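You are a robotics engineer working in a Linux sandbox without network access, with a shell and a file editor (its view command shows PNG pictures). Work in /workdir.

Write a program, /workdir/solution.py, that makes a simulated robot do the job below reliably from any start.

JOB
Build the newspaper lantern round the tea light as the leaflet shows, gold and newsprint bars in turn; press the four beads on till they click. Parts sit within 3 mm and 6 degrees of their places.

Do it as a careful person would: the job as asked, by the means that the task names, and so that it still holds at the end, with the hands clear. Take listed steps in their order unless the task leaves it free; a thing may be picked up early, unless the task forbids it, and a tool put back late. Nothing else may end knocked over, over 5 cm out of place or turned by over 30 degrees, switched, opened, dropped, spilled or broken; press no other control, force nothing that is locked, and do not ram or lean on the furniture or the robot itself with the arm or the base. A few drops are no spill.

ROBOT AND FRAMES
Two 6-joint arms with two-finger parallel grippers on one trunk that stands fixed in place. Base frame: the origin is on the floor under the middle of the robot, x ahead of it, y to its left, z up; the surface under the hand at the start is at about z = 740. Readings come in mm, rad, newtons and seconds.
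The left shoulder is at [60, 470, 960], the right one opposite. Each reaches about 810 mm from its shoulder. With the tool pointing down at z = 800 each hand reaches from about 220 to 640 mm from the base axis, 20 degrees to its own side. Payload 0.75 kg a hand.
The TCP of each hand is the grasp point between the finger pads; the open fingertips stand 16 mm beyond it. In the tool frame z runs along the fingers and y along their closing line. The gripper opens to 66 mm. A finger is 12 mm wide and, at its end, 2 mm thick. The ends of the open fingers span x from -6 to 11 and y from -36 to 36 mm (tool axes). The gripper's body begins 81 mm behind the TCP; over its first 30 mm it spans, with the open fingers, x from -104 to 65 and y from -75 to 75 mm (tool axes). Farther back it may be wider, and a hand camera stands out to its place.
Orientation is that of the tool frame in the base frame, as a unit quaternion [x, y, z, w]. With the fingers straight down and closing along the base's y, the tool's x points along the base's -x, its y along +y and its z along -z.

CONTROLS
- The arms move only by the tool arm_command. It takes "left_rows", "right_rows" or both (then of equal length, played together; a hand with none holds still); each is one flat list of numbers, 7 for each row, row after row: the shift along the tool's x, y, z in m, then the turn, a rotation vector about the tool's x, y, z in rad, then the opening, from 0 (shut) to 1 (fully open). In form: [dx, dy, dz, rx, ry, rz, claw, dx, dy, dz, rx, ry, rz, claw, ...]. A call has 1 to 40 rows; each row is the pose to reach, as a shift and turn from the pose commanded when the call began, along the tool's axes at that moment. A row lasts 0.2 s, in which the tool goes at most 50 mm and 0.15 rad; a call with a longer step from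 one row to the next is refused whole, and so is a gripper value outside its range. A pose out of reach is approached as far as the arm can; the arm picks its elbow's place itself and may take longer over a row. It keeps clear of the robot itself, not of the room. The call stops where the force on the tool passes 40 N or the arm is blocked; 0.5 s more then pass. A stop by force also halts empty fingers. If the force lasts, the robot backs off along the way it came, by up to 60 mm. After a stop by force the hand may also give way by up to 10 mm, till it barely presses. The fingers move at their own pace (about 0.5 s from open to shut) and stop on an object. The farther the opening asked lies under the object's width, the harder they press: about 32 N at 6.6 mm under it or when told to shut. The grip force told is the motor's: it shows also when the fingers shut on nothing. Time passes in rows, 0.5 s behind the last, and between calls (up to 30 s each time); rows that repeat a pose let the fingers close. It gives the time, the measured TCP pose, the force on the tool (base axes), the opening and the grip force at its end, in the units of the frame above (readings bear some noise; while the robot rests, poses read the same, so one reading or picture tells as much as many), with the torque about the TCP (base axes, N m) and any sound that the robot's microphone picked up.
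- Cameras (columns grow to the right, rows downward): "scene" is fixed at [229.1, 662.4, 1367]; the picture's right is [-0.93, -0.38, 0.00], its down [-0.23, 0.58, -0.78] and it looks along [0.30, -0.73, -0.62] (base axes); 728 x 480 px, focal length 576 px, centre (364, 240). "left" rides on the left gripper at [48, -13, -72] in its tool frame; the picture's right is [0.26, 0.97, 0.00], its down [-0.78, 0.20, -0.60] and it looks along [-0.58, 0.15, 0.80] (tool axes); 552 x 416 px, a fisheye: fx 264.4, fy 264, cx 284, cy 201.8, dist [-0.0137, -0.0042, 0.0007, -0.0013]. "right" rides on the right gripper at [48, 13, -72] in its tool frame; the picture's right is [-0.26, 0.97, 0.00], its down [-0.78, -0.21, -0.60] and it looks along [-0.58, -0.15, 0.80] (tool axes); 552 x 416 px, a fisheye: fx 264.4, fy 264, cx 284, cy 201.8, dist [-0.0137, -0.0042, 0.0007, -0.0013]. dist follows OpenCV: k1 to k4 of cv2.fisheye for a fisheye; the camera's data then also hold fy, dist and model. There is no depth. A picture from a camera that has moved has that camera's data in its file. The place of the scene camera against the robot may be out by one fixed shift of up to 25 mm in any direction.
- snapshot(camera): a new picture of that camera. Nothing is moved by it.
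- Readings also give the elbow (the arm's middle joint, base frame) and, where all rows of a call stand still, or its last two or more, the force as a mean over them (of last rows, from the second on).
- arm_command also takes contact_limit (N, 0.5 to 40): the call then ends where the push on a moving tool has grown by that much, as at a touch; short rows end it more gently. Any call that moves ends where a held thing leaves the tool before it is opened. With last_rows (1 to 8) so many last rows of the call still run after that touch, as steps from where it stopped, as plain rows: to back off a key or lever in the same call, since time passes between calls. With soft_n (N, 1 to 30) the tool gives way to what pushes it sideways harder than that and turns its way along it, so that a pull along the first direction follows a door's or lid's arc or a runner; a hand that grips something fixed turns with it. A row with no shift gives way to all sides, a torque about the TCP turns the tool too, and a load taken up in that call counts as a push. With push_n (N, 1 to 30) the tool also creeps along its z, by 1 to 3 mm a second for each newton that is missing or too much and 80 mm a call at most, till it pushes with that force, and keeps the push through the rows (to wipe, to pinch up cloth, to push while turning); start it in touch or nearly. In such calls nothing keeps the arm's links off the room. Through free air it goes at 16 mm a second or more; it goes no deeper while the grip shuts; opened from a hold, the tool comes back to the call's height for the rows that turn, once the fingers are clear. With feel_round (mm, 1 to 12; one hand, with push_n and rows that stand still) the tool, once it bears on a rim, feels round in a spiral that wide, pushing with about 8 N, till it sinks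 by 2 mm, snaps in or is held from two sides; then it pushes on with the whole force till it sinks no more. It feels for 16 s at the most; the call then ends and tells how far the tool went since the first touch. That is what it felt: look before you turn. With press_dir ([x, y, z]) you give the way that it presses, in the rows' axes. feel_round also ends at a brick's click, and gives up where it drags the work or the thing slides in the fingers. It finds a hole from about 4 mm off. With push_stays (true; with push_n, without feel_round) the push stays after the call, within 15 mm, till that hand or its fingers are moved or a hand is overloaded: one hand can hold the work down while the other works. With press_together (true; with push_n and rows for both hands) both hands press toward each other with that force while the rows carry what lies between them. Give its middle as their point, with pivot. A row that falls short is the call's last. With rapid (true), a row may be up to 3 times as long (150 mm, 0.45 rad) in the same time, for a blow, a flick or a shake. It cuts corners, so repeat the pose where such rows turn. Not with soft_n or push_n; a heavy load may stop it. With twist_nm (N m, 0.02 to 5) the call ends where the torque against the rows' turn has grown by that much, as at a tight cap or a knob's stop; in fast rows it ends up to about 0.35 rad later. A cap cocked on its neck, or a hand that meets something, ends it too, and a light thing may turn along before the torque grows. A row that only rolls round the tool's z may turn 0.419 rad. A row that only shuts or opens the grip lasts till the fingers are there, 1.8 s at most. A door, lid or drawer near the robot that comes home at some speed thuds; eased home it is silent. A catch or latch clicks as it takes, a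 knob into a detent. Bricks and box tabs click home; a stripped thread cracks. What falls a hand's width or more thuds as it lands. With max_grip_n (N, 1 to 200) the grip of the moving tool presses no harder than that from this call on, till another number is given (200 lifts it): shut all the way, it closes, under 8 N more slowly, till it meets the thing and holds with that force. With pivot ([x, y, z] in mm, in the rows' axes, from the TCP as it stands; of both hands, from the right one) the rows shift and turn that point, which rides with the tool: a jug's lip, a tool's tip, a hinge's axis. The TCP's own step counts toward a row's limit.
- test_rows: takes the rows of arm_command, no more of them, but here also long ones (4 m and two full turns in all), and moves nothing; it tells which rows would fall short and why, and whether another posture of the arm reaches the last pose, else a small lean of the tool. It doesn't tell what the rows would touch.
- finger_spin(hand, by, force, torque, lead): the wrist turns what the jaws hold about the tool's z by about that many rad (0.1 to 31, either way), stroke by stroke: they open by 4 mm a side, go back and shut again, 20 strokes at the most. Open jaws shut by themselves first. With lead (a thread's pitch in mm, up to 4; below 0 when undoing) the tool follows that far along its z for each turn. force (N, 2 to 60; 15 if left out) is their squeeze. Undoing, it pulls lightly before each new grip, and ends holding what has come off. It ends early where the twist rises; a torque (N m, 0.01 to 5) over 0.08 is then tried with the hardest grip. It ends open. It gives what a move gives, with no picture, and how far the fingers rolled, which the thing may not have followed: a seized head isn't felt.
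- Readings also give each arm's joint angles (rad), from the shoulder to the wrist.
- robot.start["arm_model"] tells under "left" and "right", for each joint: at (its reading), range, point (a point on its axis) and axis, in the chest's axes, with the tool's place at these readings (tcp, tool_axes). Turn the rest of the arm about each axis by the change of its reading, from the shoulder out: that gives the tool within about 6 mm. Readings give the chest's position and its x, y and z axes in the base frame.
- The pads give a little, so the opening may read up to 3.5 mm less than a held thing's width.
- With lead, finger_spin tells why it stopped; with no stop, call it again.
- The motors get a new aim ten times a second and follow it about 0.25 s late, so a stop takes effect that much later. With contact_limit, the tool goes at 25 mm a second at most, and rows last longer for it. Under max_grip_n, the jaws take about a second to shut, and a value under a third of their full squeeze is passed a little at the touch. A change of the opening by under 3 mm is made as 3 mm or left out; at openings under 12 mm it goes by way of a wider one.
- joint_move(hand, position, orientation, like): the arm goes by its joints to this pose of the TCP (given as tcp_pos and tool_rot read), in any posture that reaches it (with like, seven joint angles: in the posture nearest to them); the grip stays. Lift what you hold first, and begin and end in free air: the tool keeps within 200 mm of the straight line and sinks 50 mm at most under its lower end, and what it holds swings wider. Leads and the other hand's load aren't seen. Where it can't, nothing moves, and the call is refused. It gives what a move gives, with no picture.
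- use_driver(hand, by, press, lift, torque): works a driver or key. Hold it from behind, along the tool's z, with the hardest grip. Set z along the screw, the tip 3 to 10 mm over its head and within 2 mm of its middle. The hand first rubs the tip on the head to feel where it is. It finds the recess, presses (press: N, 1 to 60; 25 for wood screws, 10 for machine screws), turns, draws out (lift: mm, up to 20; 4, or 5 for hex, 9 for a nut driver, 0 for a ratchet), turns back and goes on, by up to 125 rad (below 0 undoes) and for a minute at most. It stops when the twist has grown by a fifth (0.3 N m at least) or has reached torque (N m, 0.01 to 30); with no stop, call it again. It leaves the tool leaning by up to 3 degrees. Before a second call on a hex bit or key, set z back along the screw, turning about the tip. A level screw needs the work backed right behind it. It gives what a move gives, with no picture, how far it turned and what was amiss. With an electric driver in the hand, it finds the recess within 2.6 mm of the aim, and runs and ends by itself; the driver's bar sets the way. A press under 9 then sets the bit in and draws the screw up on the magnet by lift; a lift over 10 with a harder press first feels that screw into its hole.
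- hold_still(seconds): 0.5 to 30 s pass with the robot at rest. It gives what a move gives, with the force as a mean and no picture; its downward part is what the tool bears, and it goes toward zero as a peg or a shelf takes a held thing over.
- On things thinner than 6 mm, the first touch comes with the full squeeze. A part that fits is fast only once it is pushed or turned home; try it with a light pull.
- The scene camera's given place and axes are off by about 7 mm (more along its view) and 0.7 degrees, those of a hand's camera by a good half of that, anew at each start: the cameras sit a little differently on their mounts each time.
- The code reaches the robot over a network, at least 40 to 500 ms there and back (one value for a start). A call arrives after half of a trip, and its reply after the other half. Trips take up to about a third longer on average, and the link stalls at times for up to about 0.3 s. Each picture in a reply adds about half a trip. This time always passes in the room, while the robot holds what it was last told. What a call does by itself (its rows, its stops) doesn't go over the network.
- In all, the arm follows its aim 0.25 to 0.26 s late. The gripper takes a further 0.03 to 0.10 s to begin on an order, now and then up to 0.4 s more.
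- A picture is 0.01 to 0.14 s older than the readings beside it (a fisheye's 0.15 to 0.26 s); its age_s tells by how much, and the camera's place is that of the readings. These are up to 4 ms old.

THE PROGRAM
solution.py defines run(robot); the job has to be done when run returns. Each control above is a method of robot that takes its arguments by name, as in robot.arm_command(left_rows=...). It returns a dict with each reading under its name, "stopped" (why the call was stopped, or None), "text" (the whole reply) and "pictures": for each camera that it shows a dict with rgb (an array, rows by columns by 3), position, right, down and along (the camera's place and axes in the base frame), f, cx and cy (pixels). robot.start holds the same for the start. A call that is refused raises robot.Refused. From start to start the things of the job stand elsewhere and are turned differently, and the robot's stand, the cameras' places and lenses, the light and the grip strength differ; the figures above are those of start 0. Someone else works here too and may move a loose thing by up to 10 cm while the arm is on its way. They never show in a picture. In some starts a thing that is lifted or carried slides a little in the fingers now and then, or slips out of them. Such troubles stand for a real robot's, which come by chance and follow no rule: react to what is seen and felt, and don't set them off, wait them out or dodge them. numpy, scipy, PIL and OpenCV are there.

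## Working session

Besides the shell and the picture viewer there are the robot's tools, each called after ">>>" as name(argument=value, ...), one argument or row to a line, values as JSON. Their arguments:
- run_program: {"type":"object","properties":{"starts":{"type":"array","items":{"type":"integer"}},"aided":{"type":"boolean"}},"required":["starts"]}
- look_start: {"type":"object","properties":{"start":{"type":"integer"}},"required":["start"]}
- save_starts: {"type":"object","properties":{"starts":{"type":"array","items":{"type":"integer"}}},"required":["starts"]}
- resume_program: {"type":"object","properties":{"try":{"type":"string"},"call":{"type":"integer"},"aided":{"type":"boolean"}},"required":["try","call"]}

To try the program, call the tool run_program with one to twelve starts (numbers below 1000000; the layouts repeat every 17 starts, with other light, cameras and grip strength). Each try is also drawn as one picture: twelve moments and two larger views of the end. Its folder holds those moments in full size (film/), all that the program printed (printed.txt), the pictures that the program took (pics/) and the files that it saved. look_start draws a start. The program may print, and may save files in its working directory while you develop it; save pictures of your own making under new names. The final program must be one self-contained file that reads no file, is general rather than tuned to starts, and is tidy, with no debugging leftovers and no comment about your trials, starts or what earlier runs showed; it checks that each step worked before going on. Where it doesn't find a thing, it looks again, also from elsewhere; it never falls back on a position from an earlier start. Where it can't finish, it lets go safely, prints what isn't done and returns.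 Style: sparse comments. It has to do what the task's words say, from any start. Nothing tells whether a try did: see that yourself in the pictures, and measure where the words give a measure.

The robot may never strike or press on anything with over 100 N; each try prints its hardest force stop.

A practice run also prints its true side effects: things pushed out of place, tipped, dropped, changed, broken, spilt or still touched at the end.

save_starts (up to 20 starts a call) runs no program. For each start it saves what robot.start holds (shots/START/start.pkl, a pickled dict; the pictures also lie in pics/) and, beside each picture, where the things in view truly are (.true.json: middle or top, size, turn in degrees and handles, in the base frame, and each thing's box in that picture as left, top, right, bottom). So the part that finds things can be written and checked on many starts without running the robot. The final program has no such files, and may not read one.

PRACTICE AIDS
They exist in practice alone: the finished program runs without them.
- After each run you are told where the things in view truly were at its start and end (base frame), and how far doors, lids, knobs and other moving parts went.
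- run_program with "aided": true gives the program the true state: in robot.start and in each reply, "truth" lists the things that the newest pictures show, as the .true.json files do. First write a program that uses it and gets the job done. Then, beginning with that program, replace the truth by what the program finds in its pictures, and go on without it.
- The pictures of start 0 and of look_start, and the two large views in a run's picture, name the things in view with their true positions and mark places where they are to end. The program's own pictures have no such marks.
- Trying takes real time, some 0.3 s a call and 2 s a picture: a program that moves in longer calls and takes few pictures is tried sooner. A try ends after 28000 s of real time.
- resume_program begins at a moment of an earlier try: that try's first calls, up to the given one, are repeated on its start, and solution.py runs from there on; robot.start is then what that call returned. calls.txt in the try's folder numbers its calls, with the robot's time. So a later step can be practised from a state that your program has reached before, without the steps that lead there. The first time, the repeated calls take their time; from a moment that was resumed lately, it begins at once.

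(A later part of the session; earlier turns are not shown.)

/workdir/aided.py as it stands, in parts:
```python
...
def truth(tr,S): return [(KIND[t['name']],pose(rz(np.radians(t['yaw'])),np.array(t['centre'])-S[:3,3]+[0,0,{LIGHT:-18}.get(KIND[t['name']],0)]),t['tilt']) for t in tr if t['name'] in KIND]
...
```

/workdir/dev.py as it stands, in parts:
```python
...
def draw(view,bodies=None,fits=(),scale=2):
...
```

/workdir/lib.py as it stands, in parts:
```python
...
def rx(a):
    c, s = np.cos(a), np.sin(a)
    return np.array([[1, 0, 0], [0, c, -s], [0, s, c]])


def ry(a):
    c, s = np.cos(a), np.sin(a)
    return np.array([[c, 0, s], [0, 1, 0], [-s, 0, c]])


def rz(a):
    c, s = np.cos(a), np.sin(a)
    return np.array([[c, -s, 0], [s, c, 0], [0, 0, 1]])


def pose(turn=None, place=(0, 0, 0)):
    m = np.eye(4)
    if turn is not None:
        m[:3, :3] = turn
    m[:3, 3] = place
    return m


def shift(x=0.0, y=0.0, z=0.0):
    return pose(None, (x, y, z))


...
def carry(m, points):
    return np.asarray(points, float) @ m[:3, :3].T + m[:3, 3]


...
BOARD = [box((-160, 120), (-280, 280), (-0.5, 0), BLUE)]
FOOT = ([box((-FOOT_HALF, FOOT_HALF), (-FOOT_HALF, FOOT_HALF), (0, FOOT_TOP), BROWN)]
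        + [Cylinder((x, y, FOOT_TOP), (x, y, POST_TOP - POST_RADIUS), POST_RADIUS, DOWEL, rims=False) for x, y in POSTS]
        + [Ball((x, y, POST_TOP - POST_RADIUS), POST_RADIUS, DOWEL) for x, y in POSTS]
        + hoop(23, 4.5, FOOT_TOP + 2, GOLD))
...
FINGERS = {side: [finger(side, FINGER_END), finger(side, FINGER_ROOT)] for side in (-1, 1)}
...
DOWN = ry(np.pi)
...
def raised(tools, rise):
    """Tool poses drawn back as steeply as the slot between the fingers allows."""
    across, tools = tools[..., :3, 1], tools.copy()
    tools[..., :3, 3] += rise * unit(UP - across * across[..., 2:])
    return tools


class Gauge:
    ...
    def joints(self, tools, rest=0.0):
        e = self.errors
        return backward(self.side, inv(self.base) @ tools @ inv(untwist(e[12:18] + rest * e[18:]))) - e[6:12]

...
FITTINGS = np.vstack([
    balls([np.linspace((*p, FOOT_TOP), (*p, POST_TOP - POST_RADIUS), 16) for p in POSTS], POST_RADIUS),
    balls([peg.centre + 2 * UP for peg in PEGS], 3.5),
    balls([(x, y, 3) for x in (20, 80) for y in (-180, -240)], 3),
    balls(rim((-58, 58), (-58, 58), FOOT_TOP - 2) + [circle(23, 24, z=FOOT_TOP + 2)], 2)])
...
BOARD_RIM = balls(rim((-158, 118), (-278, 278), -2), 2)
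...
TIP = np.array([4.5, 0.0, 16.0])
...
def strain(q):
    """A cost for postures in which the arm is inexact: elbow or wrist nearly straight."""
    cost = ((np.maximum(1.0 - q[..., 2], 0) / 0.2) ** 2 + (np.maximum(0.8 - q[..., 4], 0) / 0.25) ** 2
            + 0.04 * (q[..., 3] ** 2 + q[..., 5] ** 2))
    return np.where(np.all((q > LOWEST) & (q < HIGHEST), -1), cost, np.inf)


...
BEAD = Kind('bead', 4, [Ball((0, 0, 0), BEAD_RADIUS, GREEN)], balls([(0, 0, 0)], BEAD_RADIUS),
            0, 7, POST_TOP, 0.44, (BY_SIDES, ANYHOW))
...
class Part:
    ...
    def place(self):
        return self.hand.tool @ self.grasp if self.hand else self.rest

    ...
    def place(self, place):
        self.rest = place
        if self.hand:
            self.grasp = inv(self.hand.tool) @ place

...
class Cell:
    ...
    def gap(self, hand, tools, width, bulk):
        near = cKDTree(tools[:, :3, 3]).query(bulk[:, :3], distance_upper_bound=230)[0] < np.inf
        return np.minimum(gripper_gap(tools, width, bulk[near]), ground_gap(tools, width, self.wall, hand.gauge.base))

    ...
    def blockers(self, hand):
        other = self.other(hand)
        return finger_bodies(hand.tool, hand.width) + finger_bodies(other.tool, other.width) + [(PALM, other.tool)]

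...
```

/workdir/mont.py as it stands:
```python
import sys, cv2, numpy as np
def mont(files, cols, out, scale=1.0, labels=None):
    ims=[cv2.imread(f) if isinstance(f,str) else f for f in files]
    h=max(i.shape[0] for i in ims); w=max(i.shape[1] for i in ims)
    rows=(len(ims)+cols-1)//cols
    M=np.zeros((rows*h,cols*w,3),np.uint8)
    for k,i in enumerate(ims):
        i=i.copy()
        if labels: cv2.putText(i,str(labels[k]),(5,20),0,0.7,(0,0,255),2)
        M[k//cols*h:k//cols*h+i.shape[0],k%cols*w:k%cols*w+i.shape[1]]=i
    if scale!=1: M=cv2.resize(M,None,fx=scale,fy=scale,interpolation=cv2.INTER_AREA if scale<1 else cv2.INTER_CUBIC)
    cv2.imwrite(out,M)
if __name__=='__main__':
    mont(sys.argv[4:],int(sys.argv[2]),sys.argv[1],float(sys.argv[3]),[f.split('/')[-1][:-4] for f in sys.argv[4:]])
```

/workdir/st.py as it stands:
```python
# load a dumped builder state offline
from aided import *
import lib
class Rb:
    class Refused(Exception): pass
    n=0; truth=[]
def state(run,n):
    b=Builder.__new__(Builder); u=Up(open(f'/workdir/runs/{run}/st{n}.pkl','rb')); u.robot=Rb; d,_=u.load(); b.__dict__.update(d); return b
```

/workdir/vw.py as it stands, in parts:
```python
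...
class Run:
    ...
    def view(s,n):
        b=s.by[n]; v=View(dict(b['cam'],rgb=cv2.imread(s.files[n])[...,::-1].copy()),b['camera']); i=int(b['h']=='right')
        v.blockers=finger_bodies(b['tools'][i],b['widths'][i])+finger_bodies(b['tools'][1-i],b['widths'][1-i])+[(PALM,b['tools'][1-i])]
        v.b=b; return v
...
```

```bash
cd /workdir; cat > t46.py <<'E'
from st import *
b=state('027_start35',545); h=b.hands[1]; rng=np.random.default_rng(0)
bead=[p for p in b.parts if p.kind is BEAD and abs(p.place[0,3]-129)<4][0]
for name,bulk in (('built',b.bulk(bead)),('bare',np.vstack([FITTINGS,BOARD_RIM]))):
  for c in ((129.2,-23,-4.5),(133,-59,-4.5)):
    N=60000; P=np.c_[rng.uniform(-np.pi,np.pi,N),rng.uniform(-.5,.5,N),rng.uniform(-.9,.9,N),rng.uniform(-3,3,N),rng.choice([2,3],N)]
    T=np.array([shift(*c)@pose(rz(a)@rx(r)@ry(t)@DOWN)@shift(x-TIP[0],0,d-16) for a,r,t,x,d in P])
    q=h.gauge.joints(T); s=strain(q); k=np.flatnonzero(s<4)
    for w in (25,23):
        g=np.min([b.gap(h,raised(T[k],r),w,bulk) for r in (0,8,20)],0)
        for lim in (1,4):
            i=np.argmax(np.where(s[k]<lim,g,-9)); print(name,c,'w',w,'strain %.1f gap %.1f'%(s[k][i],g[i]),P[k][i],q[k][i])
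E
python t46.py; sed -n '/===== gold bar/,/TROUBLE/p' runs/027_start46/log.txt | grep -v '^ *fit' | sed 's/  */ /g' | cut -c1-110 | awk '/held up 11.88/{f=1} {a[NR]=$0} f&&/TROUBLE/{for(i=NR-22;i<=NR;i++)print a[i]; exit}'
```

```text
built (129.2, -23, -4.5) w 25 strain 0.2 gap 1.5 [ 0.63  0.49 -0.59 -3.    2.  ] [ 0.48  1.08  1.    0.83  0.71 -0.61]
built (129.2, -23, -4.5) w 25 strain 1.0 gap 1.7 [-2.64 -0.47  0.39  2.58  2.  ] [0.51 1.12 0.83 0.56 0.88 2.89]
built (129.2, -23, -4.5) w 23 strain 0.2 gap 1.5 [ 0.63  0.49 -0.59 -3.    2.  ] [ 0.48  1.08  1.    0.83  0.71 -0.61]
built (129.2, -23, -4.5) w 23 strain 1.0 gap 1.7 [-2.64 -0.47  0.39  2.58  2.  ] [0.51 1.12 0.83 0.56 0.88 2.89]
built (133, -59, -4.5) w 25 strain 0.1 gap 5.2 [ 0.21  0.28 -0.34 -2.32  2.  ] [0.54 1.03 0.95 0.18 0.78 0.22]
built (133, -59, -4.5) w 25 strain 2.2 gap 5.2 [-2.97 -0.3   0.18  2.2   2.  ] [ 0.52  1.13  0.73  0.22  1.05 -2.89]
built (133, -59, -4.5) w 23 strain 0.1 gap 5.4 [ 0.21  0.28 -0.34 -2.32  2.  ] [0.54 1.03 0.95 0.18 0.78 0.22]
built (133, -59, -4.5) w 23 strain 2.2 gap 5.5 [-2.97 -0.3   0.18  2.2   2.  ] [ 0.52  1.13  0.73  0.22  1.05 -2.89]
bare (129.2, -23, -4.5) w 25 strain 0.7 gap 2.2 [ 0.48  0.45 -0.55 -2.91  2.  ] [ 0.52  1.03  1.06  0.7   0.6  -0.39]
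bare (129.2, -23, -4.5) w 25 strain 0.7 gap 2.2 [ 0.48  0.45 -0.55 -2.91  2.  ] [ 0.52  1.03  1.06  0.7   0.6  -0.39]
bare (129.2, -23, -4.5) w 23 strain 0.7 gap 2.2 [ 0.48  0.45 -0.55 -2.91  2.  ] [ 0.52  1.03  1.06  0.7   0.6  -0.39]
bare (129.2, -23, -4.5) w 23 strain 0.7 gap 2.2 [ 0.48  0.45 -0.55 -2.91  2.  ] [ 0.52  1.03  1.06  0.7   0.6  -0.39]
bare (133, -59, -4.5) w 25 strain 0.4 gap 5.7 [ 0.23  0.22 -0.33 -2.72  2.  ] [0.56 1.06 0.88 0.1  0.86 0.27]
bare (133, -59, -4.5) w 25 strain 0.4 gap 5.7 [ 0.23  0.22 -0.33 -2.72  2.  ] [0.56 1.06 0.88 0.1  0.86 0.27]
bare (133, -59, -4.5) w 23 strain 0.4 gap 5.7 [ 0.23  0.22 -0.33 -2.72  2.  ] [0.56 1.06 0.88 0.1  0.86 0.27]
bare (133, -59, -4.5) w 23 strain 0.4 gap 5.7 [ 0.23  0.22 -0.33 -2.72  2.  ] [0.56 1.06 0.88 0.1  0.86 0.27]
 [-1.6 42.23 40.73] TRUE [ 0. 41. 39.] yaw 1 tilt 0 call 175
 placed 1.77 2.1
----- call 175 sim 346 real 547
===== gold bar 0.7 right 0 [-130. -40. 7. -0. 0. 1.48] [-9. 0. -4.03 0. -0.2 0. ]
 look right [-0.33 -0.01 0.21 -0.11 0.03 -0.03] 0.99 152
 [-128.5 -43.24 6.95] TRUE [-122. -77. 7.] yaw 86 tilt 0 call 177
 settle [ 2.83 7.61 12.16]
 settle [ 2.06 5.37 11.54]
 settle [ 2.01 5.25 11.48]
 held up 11.88
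 settle [-4.37 -6.43 1.33]
 look right [ 0.16 0.29 0.07 -0.02 0.02 0.03] 0.98 68
 [-127.94 -42.33 18.83] TRUE [-118. -101. 7.] yaw 87 tilt 0 call 182
 confirm -0.01 [-123.5 -35.74 7. -0. -0. 1.56]
 settle [-1.51 -3.95 0.46]
 settle [-1.61 -0.84 0.93]
 settle [-0.54 -0.58 0.34]
 look right [ 0.15 -0.05 0.08 -0. 0.01 0.01] 0.99 67
 [-127.84 -43.29 18.83] TRUE [-118. -101. 7.] yaw 87 tilt 0 call 186
 confirm 0.01 [-119.4 -34.94 7. -0. -0. 1.5 ]
 shut 0.0 [0.23 0.56 0.64 0.01 0.41 0.17]
 lose TRUE [-117. -102. 7.] yaw 88 tilt 0
TROUBLE a gold bar was not caught
```

```bash
cd /workdir; cat > t47.py <<'E'
from vw import *
R=Run('027_start35'); ims=[]
for n in (555,560):
    v=R.view(n); b=v.b; im=draw(v,[(BOARD+FOOT,pose())]+v.blockers[:2]+[(k.shape,p) for k,p,t in truth(b['truth'],b['S']) if k is BEAD],scale=2)
    ims.append(im[60:560,260:900])
    T=b['tools'][1]
    print(T,b['widths'])
    for s in (-1,1): print(carry(T,FINGERS[s][0].corners+(0,s*b['widths'][1]/2,0))[:4].round(1).tolist())
mont(ims,2,'v/a.png',1)
E
python t47.py; sed -n '/----- call 175/,/settle/p' runs/027_start46/log.txt | cut -c1-120
```

```text
[[ -0.87  -0.45   0.18 142.64]
 [ -0.29   0.78   0.55 -44.16]
 [ -0.39   0.43  -0.81  45.62]
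 [  0.     0.     0.     1.  ]] [23.4, 24.7]
[[151.5, -44.9, 27.5], [151.9, -45.5, 27.1], [142.9, -47.7, 23.6], [143.3, -48.4, 23.3]]
[[140.4, -25.6, 38.0], [140.0, -24.9, 38.4], [131.8, -28.4, 34.2], [131.4, -27.8, 34.5]]
[[ -0.87  -0.46   0.18 132.44]
 [ -0.3    0.78   0.55 -26.65]
 [ -0.39   0.43  -0.81  12.19]
 [  0.     0.     0.     1.  ]] [23.4, 24.7]
[[141.3, -27.3, -6.0], [141.6, -27.9, -6.3], [132.7, -30.2, -9.8], [133.1, -30.8, -10.2]]
[[130.0, -8.1, 4.6], [129.6, -7.4, 5.0], [121.4, -11.0, 0.8], [121.1, -10.3, 1.1]]
----- call 175 sim 346 real 547
===== gold bar 0.7 right 0 [-130.    -40.      7.     -0.      0.      1.48] [-9.    0.   -4.03  0.   -0.2   0.  ]
  look right [-0.33 -0.01  0.21 -0.11  0.03 -0.03] 0.99 152
  fit gold bar [-3.09 -1.8  -0.05 -0.02  0.02  0.16] 0.99 141
      [-128.5   -43.24    6.95] TRUE [-122.  -77.    7.] yaw 86 tilt 0 call 177
    settle [ 2.83  7.61 12.16]
```

View /workdir/v/a.png

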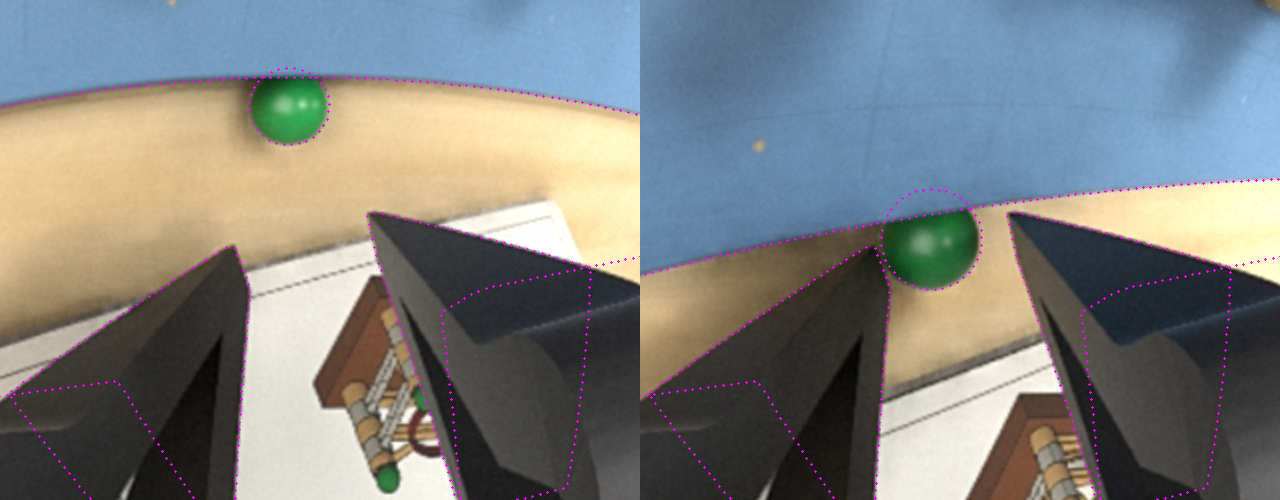

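```bash
cd /workdir && ls && wc -l src/*.py && cat build.py
```

```text
__pycache__
aided.py
an1.py
an2.py
an3.py
an4.py
an5.py
beads.pkl
build.py
d1.txt
d2.txt
dev.py
dry.py
e1.py
e2.py
ed.py
err.pkl
kin.py
lg.sh
lib.py
mkbeads.py
mont.py
old
pics
runs
shots
show.py
solution.py
src
st.py
start0
sv.py
t1.py
t10.py
t11.py
t12.py
t13.py
t14.py
t15.py
t16.py
t17.py
t18.py
t19.py
t2.py
t20.py
t21.py
t22.py
t23.py
t24.py
t25.py
t26.py
t27.py
t28.py
t29.py
t3.py
t30.pkl
t30.py
t31.py
t32.pkl
t32.py
t33.py
t34.py
t35.pkl
t35.py
t36.py
t37.py
t38.py
t39.py
t4.py
t40.py
t41.py
t42.py
t43.py
t44.py
t45.py
t46.py
t47.py
t5.py
t6.py
t7.py
t8.py
t9.py
tm.py
tm2.py
v
vw.py
x_b2.py
x_bars.py
x_beads.py
x_full.py
x_part.py
xp.py
  105 src/a_base.py
  144 src/b_solids.py
   37 src/c_models.py
  170 src/d_view.py
  242 src/e_arm.py
   92 src/f_room.py
  125 src/g_kinds.py
  209 src/h_see.py
  212 src/i_cell.py
  120 src/j_find.py
  460 src/k_job.py
 1916 total
import glob
src=''.join(open(f).read() for f in sorted(glob.glob('/workdir/src/*.py')))
open('/workdir/lib.py','w').write(src)
```

```bash
cd /workdir && cat src/k_job.py
```

```text
# ---------------------------------------------------------------- the job

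def slot(x, y, z, yaw=0.0):
    return pose(rz(yaw), (x, y, z))


def layer(index):
    z = FOOT_TOP + BAR_HEIGHT * (index + 0.5)
    return [slot(0, s, z) if index % 2 else slot(s, 0, z, np.pi / 2) for s in (SPAN, -SPAN)]


STEPS = ([(LIGHT, [slot(0, 0, FOOT_TOP)])] + [(BARS[i % 2], layer(i)) for i in range(4)]
         + [(CROWN, [slot(0, 0, 78)]), (BEAD, [slot(x, y, 89) for x, y in POSTS])])
LIFTS = (0, 15, 42)
DROP = {kind: 3.5 if kind is BEAD else 0.5 for kind in KINDS}  # how far above its seat a part is let go
PRESSES = ((0, 14), (12, 14), (0, 18), (7, 16))  # opening and force, tried in turn
LEANS = np.array([ry(a) @ rx(b) @ DOWN for a in np.arange(-1, 1.05, 0.1) for b in np.arange(-0.9, 0.95, 0.1)])


def offset(part, seat):
    """How far the part's points are from a seat, sideways and upward, at the most."""
    points = part.kind.bulk[:, :3]
    moves = carry(part.place, points) - np.array([carry(seat @ turn, points) for turn in part.kind.turns])
    moves = moves[np.argmin(np.abs(moves).sum((1, 2)))]
    if not part.kind.period:
        moves[:, :2] = moves[:, :2].mean(0)
    return np.linalg.norm(moves[:, :2], axis=1).max(), moves[:, 2].max()


def steep(tools):
    """No cost for tool poses that are steep enough for work over the foot, and an infinite one for the others."""
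    return np.where((tools[..., 2, 2] < -0.53) & (np.abs(tools[..., 2, 1]) < 0.36), 0, np.inf)


def under_tips(turn, opening):
    """Where in the tool frame the centre of a bead is when the fingertips bear on it from above."""
    if opening:
        return TIP + np.sqrt(BEAD_RADIUS ** 2 - opening ** 2 / 4) * UP
    return TIP - BEAD_RADIUS * turn[2] - (0, np.clip(12 * turn[2, 1], -1.2, 1.2), 0)


def lays(part):
    """Poses in which a held part can be let go on the board, each with a cost."""
    for lean in LEANS:
        place = pose(lean @ part.grasp[:3, :3])
        tilt = min(tilt_of(place), np.pi - tilt_of(place)) if part.kind.period else tilt_of(place)
        if part.kind is BEAD:
            # Let go half tipped, it would roll away.
            yield 6 * tilt + 8 * (0.45 < tilt < 1.25) + 10 * lean[2, 1] ** 2, shift(z=min(6 + 4 * tilt, 7.6)) @ place
        else:
            for drop in (0, 3, 6):
                yield (6 * tilt + 20 * abs(place[2, 0]) * (part.kind in BARS) + 0.3 * drop,
                       shift(z=drop - np.min(moved(place, part.kind.bulk) @ [0, 0, 1, -1])) @ place)


def patience(part):
    """The cost up to which a direct way is better than setting the part down for a new grip."""
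    return 7 + 6 * part.handled


class Builder(Finder):
    def release_terms(self, part, seat):
        hold = part.kind.hold
        return (hold.widths[1], hold.loose), self.bulk(part), np.linspace(DROP[part.kind] + 1.3, max(POST_TOP + 10 - seat[2, 3], 20), 4)

    def easiest(self, part, bulk):
        """The easiest way to take a part up, never mind what for: cost, hand, hold, grip."""
        ways = []
        for hand in self.hands:
            for hold in part.kind.holds:
                grips, fees = part.kind.turns[:, None] @ hold.grips, hold.fees
                if hold is ANYHOW:
                    grips, fees = pose(part.place[:3, :3].T) @ grips, fees + 3 * tilt_of(part.place)
                cost, at = self.cheapest(hand, part.place @ grips, fees, (hold.wide,), bulk, LIFTS)
                ways.append((cost, hand, hold, grips[at]))
        return min(ways, key=first)

    def plans(self, part, seats, bulk):
        """For each seat the best way to take a part, for it or just to set it down anew: cost, hand, hold, grip."""
        kind, hold, plans = part.kind, part.kind.hold, [(np.inf,)] * len(seats)
        grips = kind.turns[:, None] @ hold.grips
        for hand in self.hands:
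            take = hold.fees + self.rate(hand, part.place @ grips, (hold.wide,), bulk, LIFTS)
            for k, seat in enumerate(seats):
                tools = (self.foot @ seat @ kind.turns)[:, None] @ hold.grips
                cost, (_, best) = self.cheapest(hand, tools, take.min(0) + steep(tools), *self.release_terms(part, seat))
                plans[k] = min(plans[k], (cost, hand, hold, grips[np.argmin(take[:, best]), best]), key=first)
        if max(map(first, plans)) > patience(part):
            cost, *way = self.easiest(part, bulk)
            plans = [min(plan, (cost + patience(part), *way), key=first) for plan in plans]
        return plans

    def outlook(self, part, spots, seat):
        """Roughly what it will cost to bring a part from each of the spots to a seat."""
        kind, costs = part.kind, []
        for hand in self.hands:
            tools = (self.foot @ seat @ kind.turns)[:, None] @ kind.hold.grips
            give = kind.hold.fees + (steep(tools) + self.rate(hand, tools, *self.release_terms(part, seat))).min(0)
            for k in np.argsort(give)[:6]:
                costs.append(give[k] + strain(hand.gauge.joints(spots[:, None] @ kind.turns @ kind.hold.grips[k])).min(1))
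        return np.minimum(np.min(costs, 0), 30)

    def confirm(self, part, hand):
        """Looks whether a loose part still lies where it did, and refines its pose."""
        kind, view, turn = part.kind, self.look(hand), part.place[:3, :3]
        spread = (5, 5, 0.8) if kind is BEAD else (3, 3, 0.2, 0.003, 0.003, 0.1 if kind.period else 0.003)
        fit = self.fit(part, [view], spread, (12, 5, 4), pose(turn.T))
        if fit.cover > 0.55 and fit.count > 8:
            part.place = fit.place
            return True
        if kind is BEAD:
            return False
        score, place = lay(kind, [view], spot_of(part.place), (roll_of(part.place),))
        log('  confirm', round(score, 2), twist(place))
        if score > kind.clear:
            part.place = place if kind.period else pose(turn, place[:3, 3])
        return score > kind.clear

    def pick(self, part, cost, hand, hold, grip):
        log('=====', part.kind.name, round(cost, 1), hand.name, part.kind.holds.index(hold), twist(part.place), twist(grip @ shift(*TIP) @ pose(DOWN)))
        kind, hover = part.kind, raised(part.place @ grip, LIFTS[-1])
        hand.opening = GAPE if self.gap(hand, hover[None], GAPE, self.bulk())[0] > 12 else hold.wide
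        self.travel(hand, hover)
        if not self.confirm(part, hand) and not part.steady:
            self.lose(part, 'is not where it was')
        hand.opening, part.steady = hold.wide, False
        for _ in range(3):
            part.place = shift(z=hand.settle(part.place @ grip, TIP, (1.5, 0.9, 1.3), 3)) @ part.place
            self.check(hand)
            self.confirm(part, hand)
            miss = twist(shift(*-TIP) @ inv(hand.tool) @ part.place @ grip @ shift(*TIP))
            if np.all(np.abs(miss[:3]) < (2.5, 1.6, 2.2)):
                break
        if np.abs(miss[:3]).max() > 6:
            part.misses += 1
            self.lose(part, 'could not be reached')
        hand.grip(0)
        if hand.stopped:
            hand.grip(0)
        log('  shut', hand.width, miss * [1, 1, 1, 57, 57, 57])
        if not hold.widths[0] < hand.width < hold.widths[1] + (hold is BY_RODS) * 6:
            part.misses += 1
            hand.grip(max(hold.wide, hand.width + 8))
            self.lose(part, 'was not caught')
        grasp = shift(*TIP) @ untwist(miss * [1, 0, 1, 0, 1, 0]) @ shift(*-TIP) @ inv(grip)
        if kind in BARS and hand.width < BY_RODS.widths[1]:
            # The pads have turned it flat against them.
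            grasp[:3, :3] = swing(grasp[:3, 1], [0, np.sign(grasp[1, 1]), 0]) @ grasp[:3, :3]
        hand.take(part, hold, grasp)
        hand.line(shift(z=40) @ hand.tool, 15)
        self.check(hand)
        self.draw_back()

    def choose(self, kind, free):
        """A part for one of the free seats, such that the other parts suit the seats still to come, and its plan."""
        seats = free + [seat for other, later in STEPS for seat in later if other is kind and seat[2, 3] > free[0][2, 3]]
        loose = [part for part in self.parts if part.kind is kind and part.seat is None]
        for squeeze in (0, 1.5, 3) if loose else ():
            plans = [self.plans(part, seats, self.bulk() - (0, 0, 0, squeeze)) for part in loose]
            costs = np.array([[min(plan[0], 100) + 2 * part.misses for plan in row] for part, row in zip(loose, plans)])
            pairs = zip(*linear_sum_assignment(np.where(np.arange(len(seats)) < len(free), costs - 200, 0.9 * costs)))
            cost, i, j = min((costs[i, j], i, j) for i, j in pairs if j < len(free))
            if cost < 100:
                loose[i].goal = seats[j]
                return loose[i], plans[i][j]
        raise Trouble(f'no {kind.name} is to be had')

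    def fetch(self, kind, free):
        """Takes up a part for one of the free seats and tells with which hand."""
        part, plan = self.choose(kind, free)
        while awkward(part) and not part.studied:
            self.study(part)
            part, plan = self.choose(kind, free)
        self.pick(part, *plan)
        return part.hand

    def clear_the_back(self):
        """Brings forward a part that the lantern would later keep the hands from."""
        for part in self.parts:
            x, y = part.place[:2, 3]
            if x > 0 and beyond_foot(x, y) < 100 and not part.handled and not part.misses and part.kind is not LIGHT:
                index = max(k for k, (kind, _) in enumerate(STEPS) if kind is part.kind)
                built = [moved(seat, kind.bulk) for kind, seats in STEPS[:index] for seat in seats]
                if self.easiest(part, np.vstack([self.bulk()] + built))[0] > self.easiest(part, self.bulk())[0] + 1.5:
                    if not part.studied:
                        self.study(part)
                    part.goal = min(STEPS[index][1], key=lambda seat: -y * seat[1, 3])
                    self.pick(part, *self.easiest(part, self.bulk() - (0, 0, 0, 0.5)))
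                    self.set_down(part.hand)

    def inspect(self, hand):
        """Shows a held bead to the cameras till they have found its hole."""
        bead, watcher, centre = hand.load, self.other(hand), np.array([-105, 0, 130.0])
        turns = np.array([rz(a) @ ry(b) @ DOWN for a in np.arange(24) * TAU / 24 for b in np.arange(-1.5, 1.6, 0.25)])
        fit = self.fit(bead, [self.look(hand)], (2, 0.5, 2), (8,), inv(bead.grasp))
        bead.place, signs = fit.place, 0.6 * fit.hole_signs(hand.tool[:3, :3])
        tools = np.array([pose(turn, centre - turn @ bead.grasp[:3, 3]) for turn in turns])
        expected, between_pads = -bead.grasp[:3, 2], np.abs(NORMALS[:, 1]) < 0.7
        for way in sorted((ry(a)[:, 2] for a in (0, -0.8, -1.65, 0.9)), key=lambda way: -way @ expected):
            if np.max(signs * between_pads) < 0.16:
                fees = 12 * (1 - turns @ way @ unit((-0.3, watcher.side, 0.1)))
                self.travel(hand, tools[self.cheapest(hand, tools, fees, (hand.width,), self.bulk(), (0,), 40)[1]])
                facing = sphere(300) @ hand.tool[:3, :3] @ way
                self.vantage([watcher], centre[None], sphere(300)[facing > 0.7], (140, 170, 200), 8 * (1 - facing[facing > 0.7]))
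                signs += self.fit(bead, [self.look(watcher)], (4, 4, 4), (14,)).hole_signs(hand.tool[:3, :3])
        hole = hole_from(signs * between_pads)
        log('  hole in tool', hole, 'expected', expected)
        # A hole that shows nowhere is under a pad.
        bead.grasp[:3, :3] = swing(-UP, (0, 1, 0) if hole is None else hole)

    def set_down(self, hand):
        """Lays the held part on a free spot of the board, as nearly upright as the arm can."""
        part, bulk = hand.load, self.bulk()
        kind, loose = part.kind, part.hold.loose
        fees, places = (np.array(a) for a in zip(*lays(part)))
        gap = ground_gap(shift(y=170) @ places @ inv(part.grasp), loose, np.inf)
        fees = fees + np.where(gap > 1, 3 * np.maximum(1 - gap / 6, 0) ** 2, np.inf)
        best = np.argsort(fees)[:5]
        spots = np.array([slot(x, y, 0, a) for x in range(-120, 81, 25) for y in range(-225, 226, 25)
                          for a in np.arange(12) * TAU / 12
                          if beyond_foot(x, y) > 25 and beyond_board(x, y) < (-55 if kind is BEAD else 0)])
        room = load_gap(spots @ places[best[0]], kind.bulk, bulk)
        spots, room = spots[room > 6], room[room > 6]
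        flat = shift(z=kind.under) @ spots @ pose(rz(yaw_of(places[best[0]])))
        extra = (6 * np.maximum(1 - room / 40, 0) ** 2 + self.outlook(part, flat, part.goal)
                 + np.linalg.norm((spots - part.place)[:, :2, 3], axis=1) / 300)
        tools = spots[:, None] @ places[best] @ inv(part.grasp)
        cost, at = self.cheapest(hand, tools, extra[:, None] + fees[best], (hand.width, loose), bulk, LIFTS)
        log('  set down', round(cost, 1), twist(tools[at] @ part.grasp))
        if cost == np.inf:
            raise Trouble(f'there is no room to set a {kind.name} down')
        self.travel(hand, shift(z=35) @ tools[at])
        self.look(hand)
        hand.settle(tools[at], part.grasp[:3, 3], (4, 4, 2), 2)
        self.check(hand)
        part.handled += 1
        hand.let_go()
        self.release(hand, max(loose, hand.width + 7), 45)
        self.lose(part, 'was set down')

    def release(self, hand, opening, rise):
        hand.grip(opening)
        hand.line(raised(hand.tool, rise), 12)
        self.check(hand)

    def measure(self, hand):
        """Finds the foot and the held part in new pictures of both hands."""
        part, views = hand.load, [self.look(h) for h in self.hands]
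        others = self.bodies() + [(BOARD, pose())]
        self.foot = Fit([(view, FOOT, view.blockers + others) for view in views], self.foot,
                        (0.6, 0.6, 0.2, 0.001, 0.001, 0.008), (4, 4), prior=pose()).place
        fits, near, far = [], (14, 7, 4, 4), (35, 20, 10, 4, 4)
        for reaches, rise in ((near, 0), (near, 6), (near, -6), (far, 0)):
            fits.append(self.fit(part, views, (3, 0.8, 3, 0.03, 0.12, 0.025), reaches, inv(part.grasp) @ shift(*TIP), rise))
            if fits[-1].cover > 0.75:
                break
        fit = max(fits, key=lambda fit: fit.cover * fit.count)
        if fit.cover < 0.45:
            part.misses += 1
            raise Trouble(f'a {part.kind.name} is not as it should be in the fingers')
        part.place = fit.place
        log('  foot', twist(self.foot) * [1, 1, 1, 57, 57, 57], 'part', twist(part.place) * [1, 1, 1, 57, 57, 57])

    def watch(self, hand, tools):
        """Brings the other hand to watch the held part at the first of these tool poses, from a new side each time."""
        part, watcher = hand.load, self.other(hand)
        points = carry(tools[0] @ part.grasp, part.kind.bulk[::3, :3])
        sight = unit(carry(tools[0], hand.mount[:3, 3]) - points.mean(0))
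        # Outlines show best against the board.
        behind = points[:, None] - AROUND * points[:, None, 2:] / AROUND[:, 2:]
        fees = 3 * (AROUND @ sight) ** 2 + 4 * np.mean(beyond_board(*behind.T[:2]) > -10, 1) * (part.kind is not BEAD)
        fees += sum(2 * np.maximum(AROUND @ side, 0) ** 8 for side in part.sides)
        self.vantage([watcher], points, AROUND, (170, 200, 240), fees, [hand.gauge.exact_joints(tool) for tool in tools])
        part.sides.append(unit(carry(watcher.tool, watcher.mount[:3, 3]) - points.mean(0)))

    def thread(self, hand, seat):
        """Brings the held part over its seat and lowers it until the posts, or the ring, have taken it."""
        part, kind = hand.load, hand.load.kind
        touch, above = (z + kind.under - seat[2, 3] for z in (kind.mouth, POST_TOP + 14))
        # A bead that misses its post turns in the fingers, so it gets one short try.
        tries, hover, depth, near = (1, 3, 5.5, 0.9) if kind is BEAD else (3, 4, 10, 2 if kind is LIGHT else 1.2)

        def goal(rise):
            return shift(z=rise) @ self.foot @ seat @ inv(part.grasp)

        self.travel(hand, goal(above))
        for _ in range(tries):
            self.watch(hand, [goal(rise) for rise in (touch, 0, above + 15)])
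            if part.place[2, 3] > seat[2, 3] + touch + 25:
                hand.line(goal(touch + 14), 12)
                self.check(hand)
            self.measure(hand)
            for _ in range(4):
                hand.settle(goal(touch + hover), part.grasp[:3, 3], (0.6 * near, 0.6 * near, 1.5), 6)
                self.check(hand)
                self.measure(hand)
                log('  offset', offset(part, self.foot @ seat))
                if offset(part, self.foot @ seat)[0] < near:
                    break
            hand.line(goal(max(touch - depth, -1)), 2.5)
            self.check(hand)
            self.measure(hand)
            aside, up = offset(part, self.foot @ seat)
            log('  entered', aside, up, touch)
            if aside < 2.5 and up < touch - min(2.5, touch / 3):
                return up
            hand.line(shift(z=depth + 7) @ hand.tool, 5)
            self.check(hand)
        part.misses += 1
        raise Trouble(f'a {kind.name} does not go into its place')

    def put(self, hand, seat, up):
        """Lowers a part that is so far up its posts and lets it go."""
        part = hand.load
        if up > DROP[part.kind] + 2.5:
            hand.line(shift(z=DROP[part.kind] - up) @ hand.tool, 6)
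            self.check(hand)
        hand.leave_in(seat)
        self.release(hand, part.kind.hold.loose, POST_TOP + 14 + part.kind.under - seat[2, 3])

    def secure(self, part):
        """Looks whether a part that was let go sits in its seat, and pushes it home if need be."""
        hand, seat, kind = part.giver, self.foot @ part.seat, part.kind
        level = min(seat @ kind.turns, key=lambda place: np.abs(place - part.place)[:3, :3].sum())
        rises = np.arange(0, np.clip((part.place - seat)[2, 3] + 2, 1, POST_TOP + 5 - seat[2, 3]), 7)
        for closer in (False, True):
            views, fits = list(self.close_views(seat)) if closer else [self.look(h) for h in self.hands], []
            for rise in rises:
                part.place = shift(z=rise) @ level
                fits.append(self.fit(part, views, (1.5, 1.5, 4, 0.03, 0.06, 0.03), (10, 4, 4)))
            fit = max(fits, key=lambda fit: fit.cover * fit.count)
            if fit.cover > 0.4 and fit.count > (8 if kind is BEAD else 20):
                break
        if fit.cover > 0.25:
            part.place = fit.place
        aside, up = offset(part, seat)
        log('  placed', aside, up)
        if fit.cover <= 0.25 or aside > 4.5:
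            self.lose(part, 'did not stay in its place')
        if up > (6 if kind is BEAD else 4):
            tool = part.place @ inv(part.grasp)
            hand.opening = kind.hold.loose
            self.travel(hand, shift(z=POST_TOP + 25 - seat[2, 3]) @ tool)
            hand.settle(tool, TIP, (1.5, 1.2, 2), 2)
            self.check(hand)
            hand.grip(0)
            hand.take(part, part.hold, part.grasp)
            if kind is not BEAD:
                self.put(hand, part.seat, up)
        else:
            if kind is BEAD and not part.clicked:
                self.press(part, *PRESSES[part.presses % len(PRESSES)])
            part.done = part.clicked or kind is not BEAD
        if not part.done:
            raise Trouble(f'a {kind.name} is not home')

    def press(self, bead, opening, force):
        """Presses a bead home with the fingertips, shut or nearly so and set along the way that the arm yields."""
        centre, leans, plans = carry(self.foot @ bead.seat, 1.7 * UP), np.arange(-0.6, 0.61, 0.05), []
        for hand in self.hands:
            x, y, _ = centre - carry(inv(hand.gauge.site), (60, hand.side * 470, 0))
            turns = [rz(np.arctan2(y, x) + a) @ rx(lean) @ DOWN for a in (-np.pi / 2, np.pi / 2) for lean in leans]
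            tools = np.array([pose(turn, centre) @ shift(*-under_tips(turn, opening)) for turn in turns])
            cost, at = self.cheapest(hand, tools, 6 * np.tile(leans, 2) ** 2, (12,), self.bulk(bead), (-3, 15))
            plans.append((cost, hand, tools[at]))
        _, hand, tool = min(plans, key=first)
        point, bead.presses, hand.opening = carry(inv(tool), centre), bead.presses + 1, GAPE
        self.travel(hand, raised(tool, 25))
        self.look(hand)
        hand.opening, hand.clicked = opening, False
        hand.line(raised(tool, 13), 8)
        for _ in range(3):
            hand.settle(raised(tool, 4.5), point, (1, 0.5, 1.3), 5)
            self.check(hand)
            fit = self.fit(bead, [self.look(hand)], (1, 1, 1), (6,))
            miss = np.clip((carry(inv(hand.tool), fit.place[:3, 3]) - point)[1], -3, 3)
            log('  centred', miss, carry(inv(hand.tool), fit.place[:3, 3]) - point, carry(inv(hand.tool), centre) - point)
            if fit.cover < 0.55 or abs(miss) < 0.7:
                break
            tool = tool @ shift(y=(carry(inv(tool), fit.place[:3, 3]) - point)[1])
        hand.line(tool, 1.5)
        # Each joint is led by just what a straight push asks of it, so that the tips don't roll the bead.
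        start, per_newton = hand.aim, -hand.slopes(point)[2] / 1000 / STIFFNESS
        hand.send([start + share * force * per_newton for share in (0.2, 0.4, 0.6, 0.8, 1, 1, 1, 0.5, 0)])
        log('  press', opening, force, hand.name, 'lean', tool[2, 1], hand.clicked, carry(hand.tool, point) - centre)
        bead.clicked, hand.opening = hand.clicked, opening and BEAD.hold.loose
        hand.line(raised(tool, 25), 12)
        self.check(hand)

    def advance(self, kind, seats):
        """Does the next thing toward having parts of a kind in all these seats."""
        hand = next((hand for hand in self.hands if hand.load), None)
        seated = [part for part in self.parts if part.seat is not None and not part.hand]
        free = [seat for seat in seats if not any(part.seat is seat for part in seated)]
        waiting = [part for part in seated if not part.done and (part.presses < 3 or not free)]
        if waiting and not hand:
            return self.secure(min(waiting, key=lambda part: part.presses))
        hand = hand or self.fetch(kind, free)
        part, part.seat = hand.load, None
        if kind is BEAD:
            self.inspect(hand)
        tools = self.foot @ part.goal @ kind.turns @ inv(part.grasp)
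        cost, turn = self.cheapest(hand, tools, steep(tools), *self.release_terms(part, part.goal))
        log('  release cost', round(cost, 1))
        if part.kind is not kind or hand.width > kind.hold.widths[1] or cost > patience(part) + 3 or part.misses > 1 + 2 * part.handled:
            return self.set_down(hand)
        hand.clicked = False
        self.put(hand, part.goal, self.thread(hand, part.goal @ kind.turns[turn]))

    def draw_back(self):
        """Lifts the hands, and what they hold, clear of the work."""
        for hand in self.hands:
            lowest = hand.load.bulk[:, 2].min() if hand.load else carry(hand.tool, TIP)[2]
            rise = (POST_TOP + 15 if beyond_foot(*hand.tool[:2, 3]) < 10 else 35) - lowest
            if rise > 8:
                hand.line(shift(z=rise + 5) @ hand.tool, 10)
                self.check(hand)

    def done(self, seat):
        return any(part.seat is seat and part.done for part in self.parts)

    def build(self):
        for kind, seats in STEPS:
            troubles = []
            while not all(self.done(seat) for seat in seats):
                try:
                    self.draw_back()
                    wanting = not any(part.kind is kind and not part.done for part in self.parts)
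                    if self.lost and (self.stale or wanting) and len(self.free_hands()) == 2:
                        self.survey()
                    if kind is LIGHT and len(self.free_hands()) == 2:
                        self.clear_the_back()
                    self.advance(kind, seats)
                except Trouble as trouble:
                    log('TROUBLE', trouble)
                    troubles.append(trouble)
                    if len(troubles) > 6 + 4 * len(seats):
                        raise

    def leave(self):
        """Sets down what is still held and takes the hands away."""
        steps = [self.draw_back] + [partial(self.set_down, hand) for hand in self.hands if hand.load]
        for step in steps + [partial(self.park, hand) for hand in self.hands]:
            with suppress(Trouble, self.robot.Refused):
                step()


def run(robot):
    builder = Builder(robot)
    try:
        for hand in builder.hands:
            builder.calibrate(hand)
            builder.locate(hand)
        builder.build()
    except (Trouble, robot.Refused) as trouble:
        missing = [kind.name for kind, seats in STEPS for seat in seats if not builder.done(seat)]
        print(f'Stopped because {trouble}. Not in place: {", ".join(missing)}.')
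    builder.leave()
```

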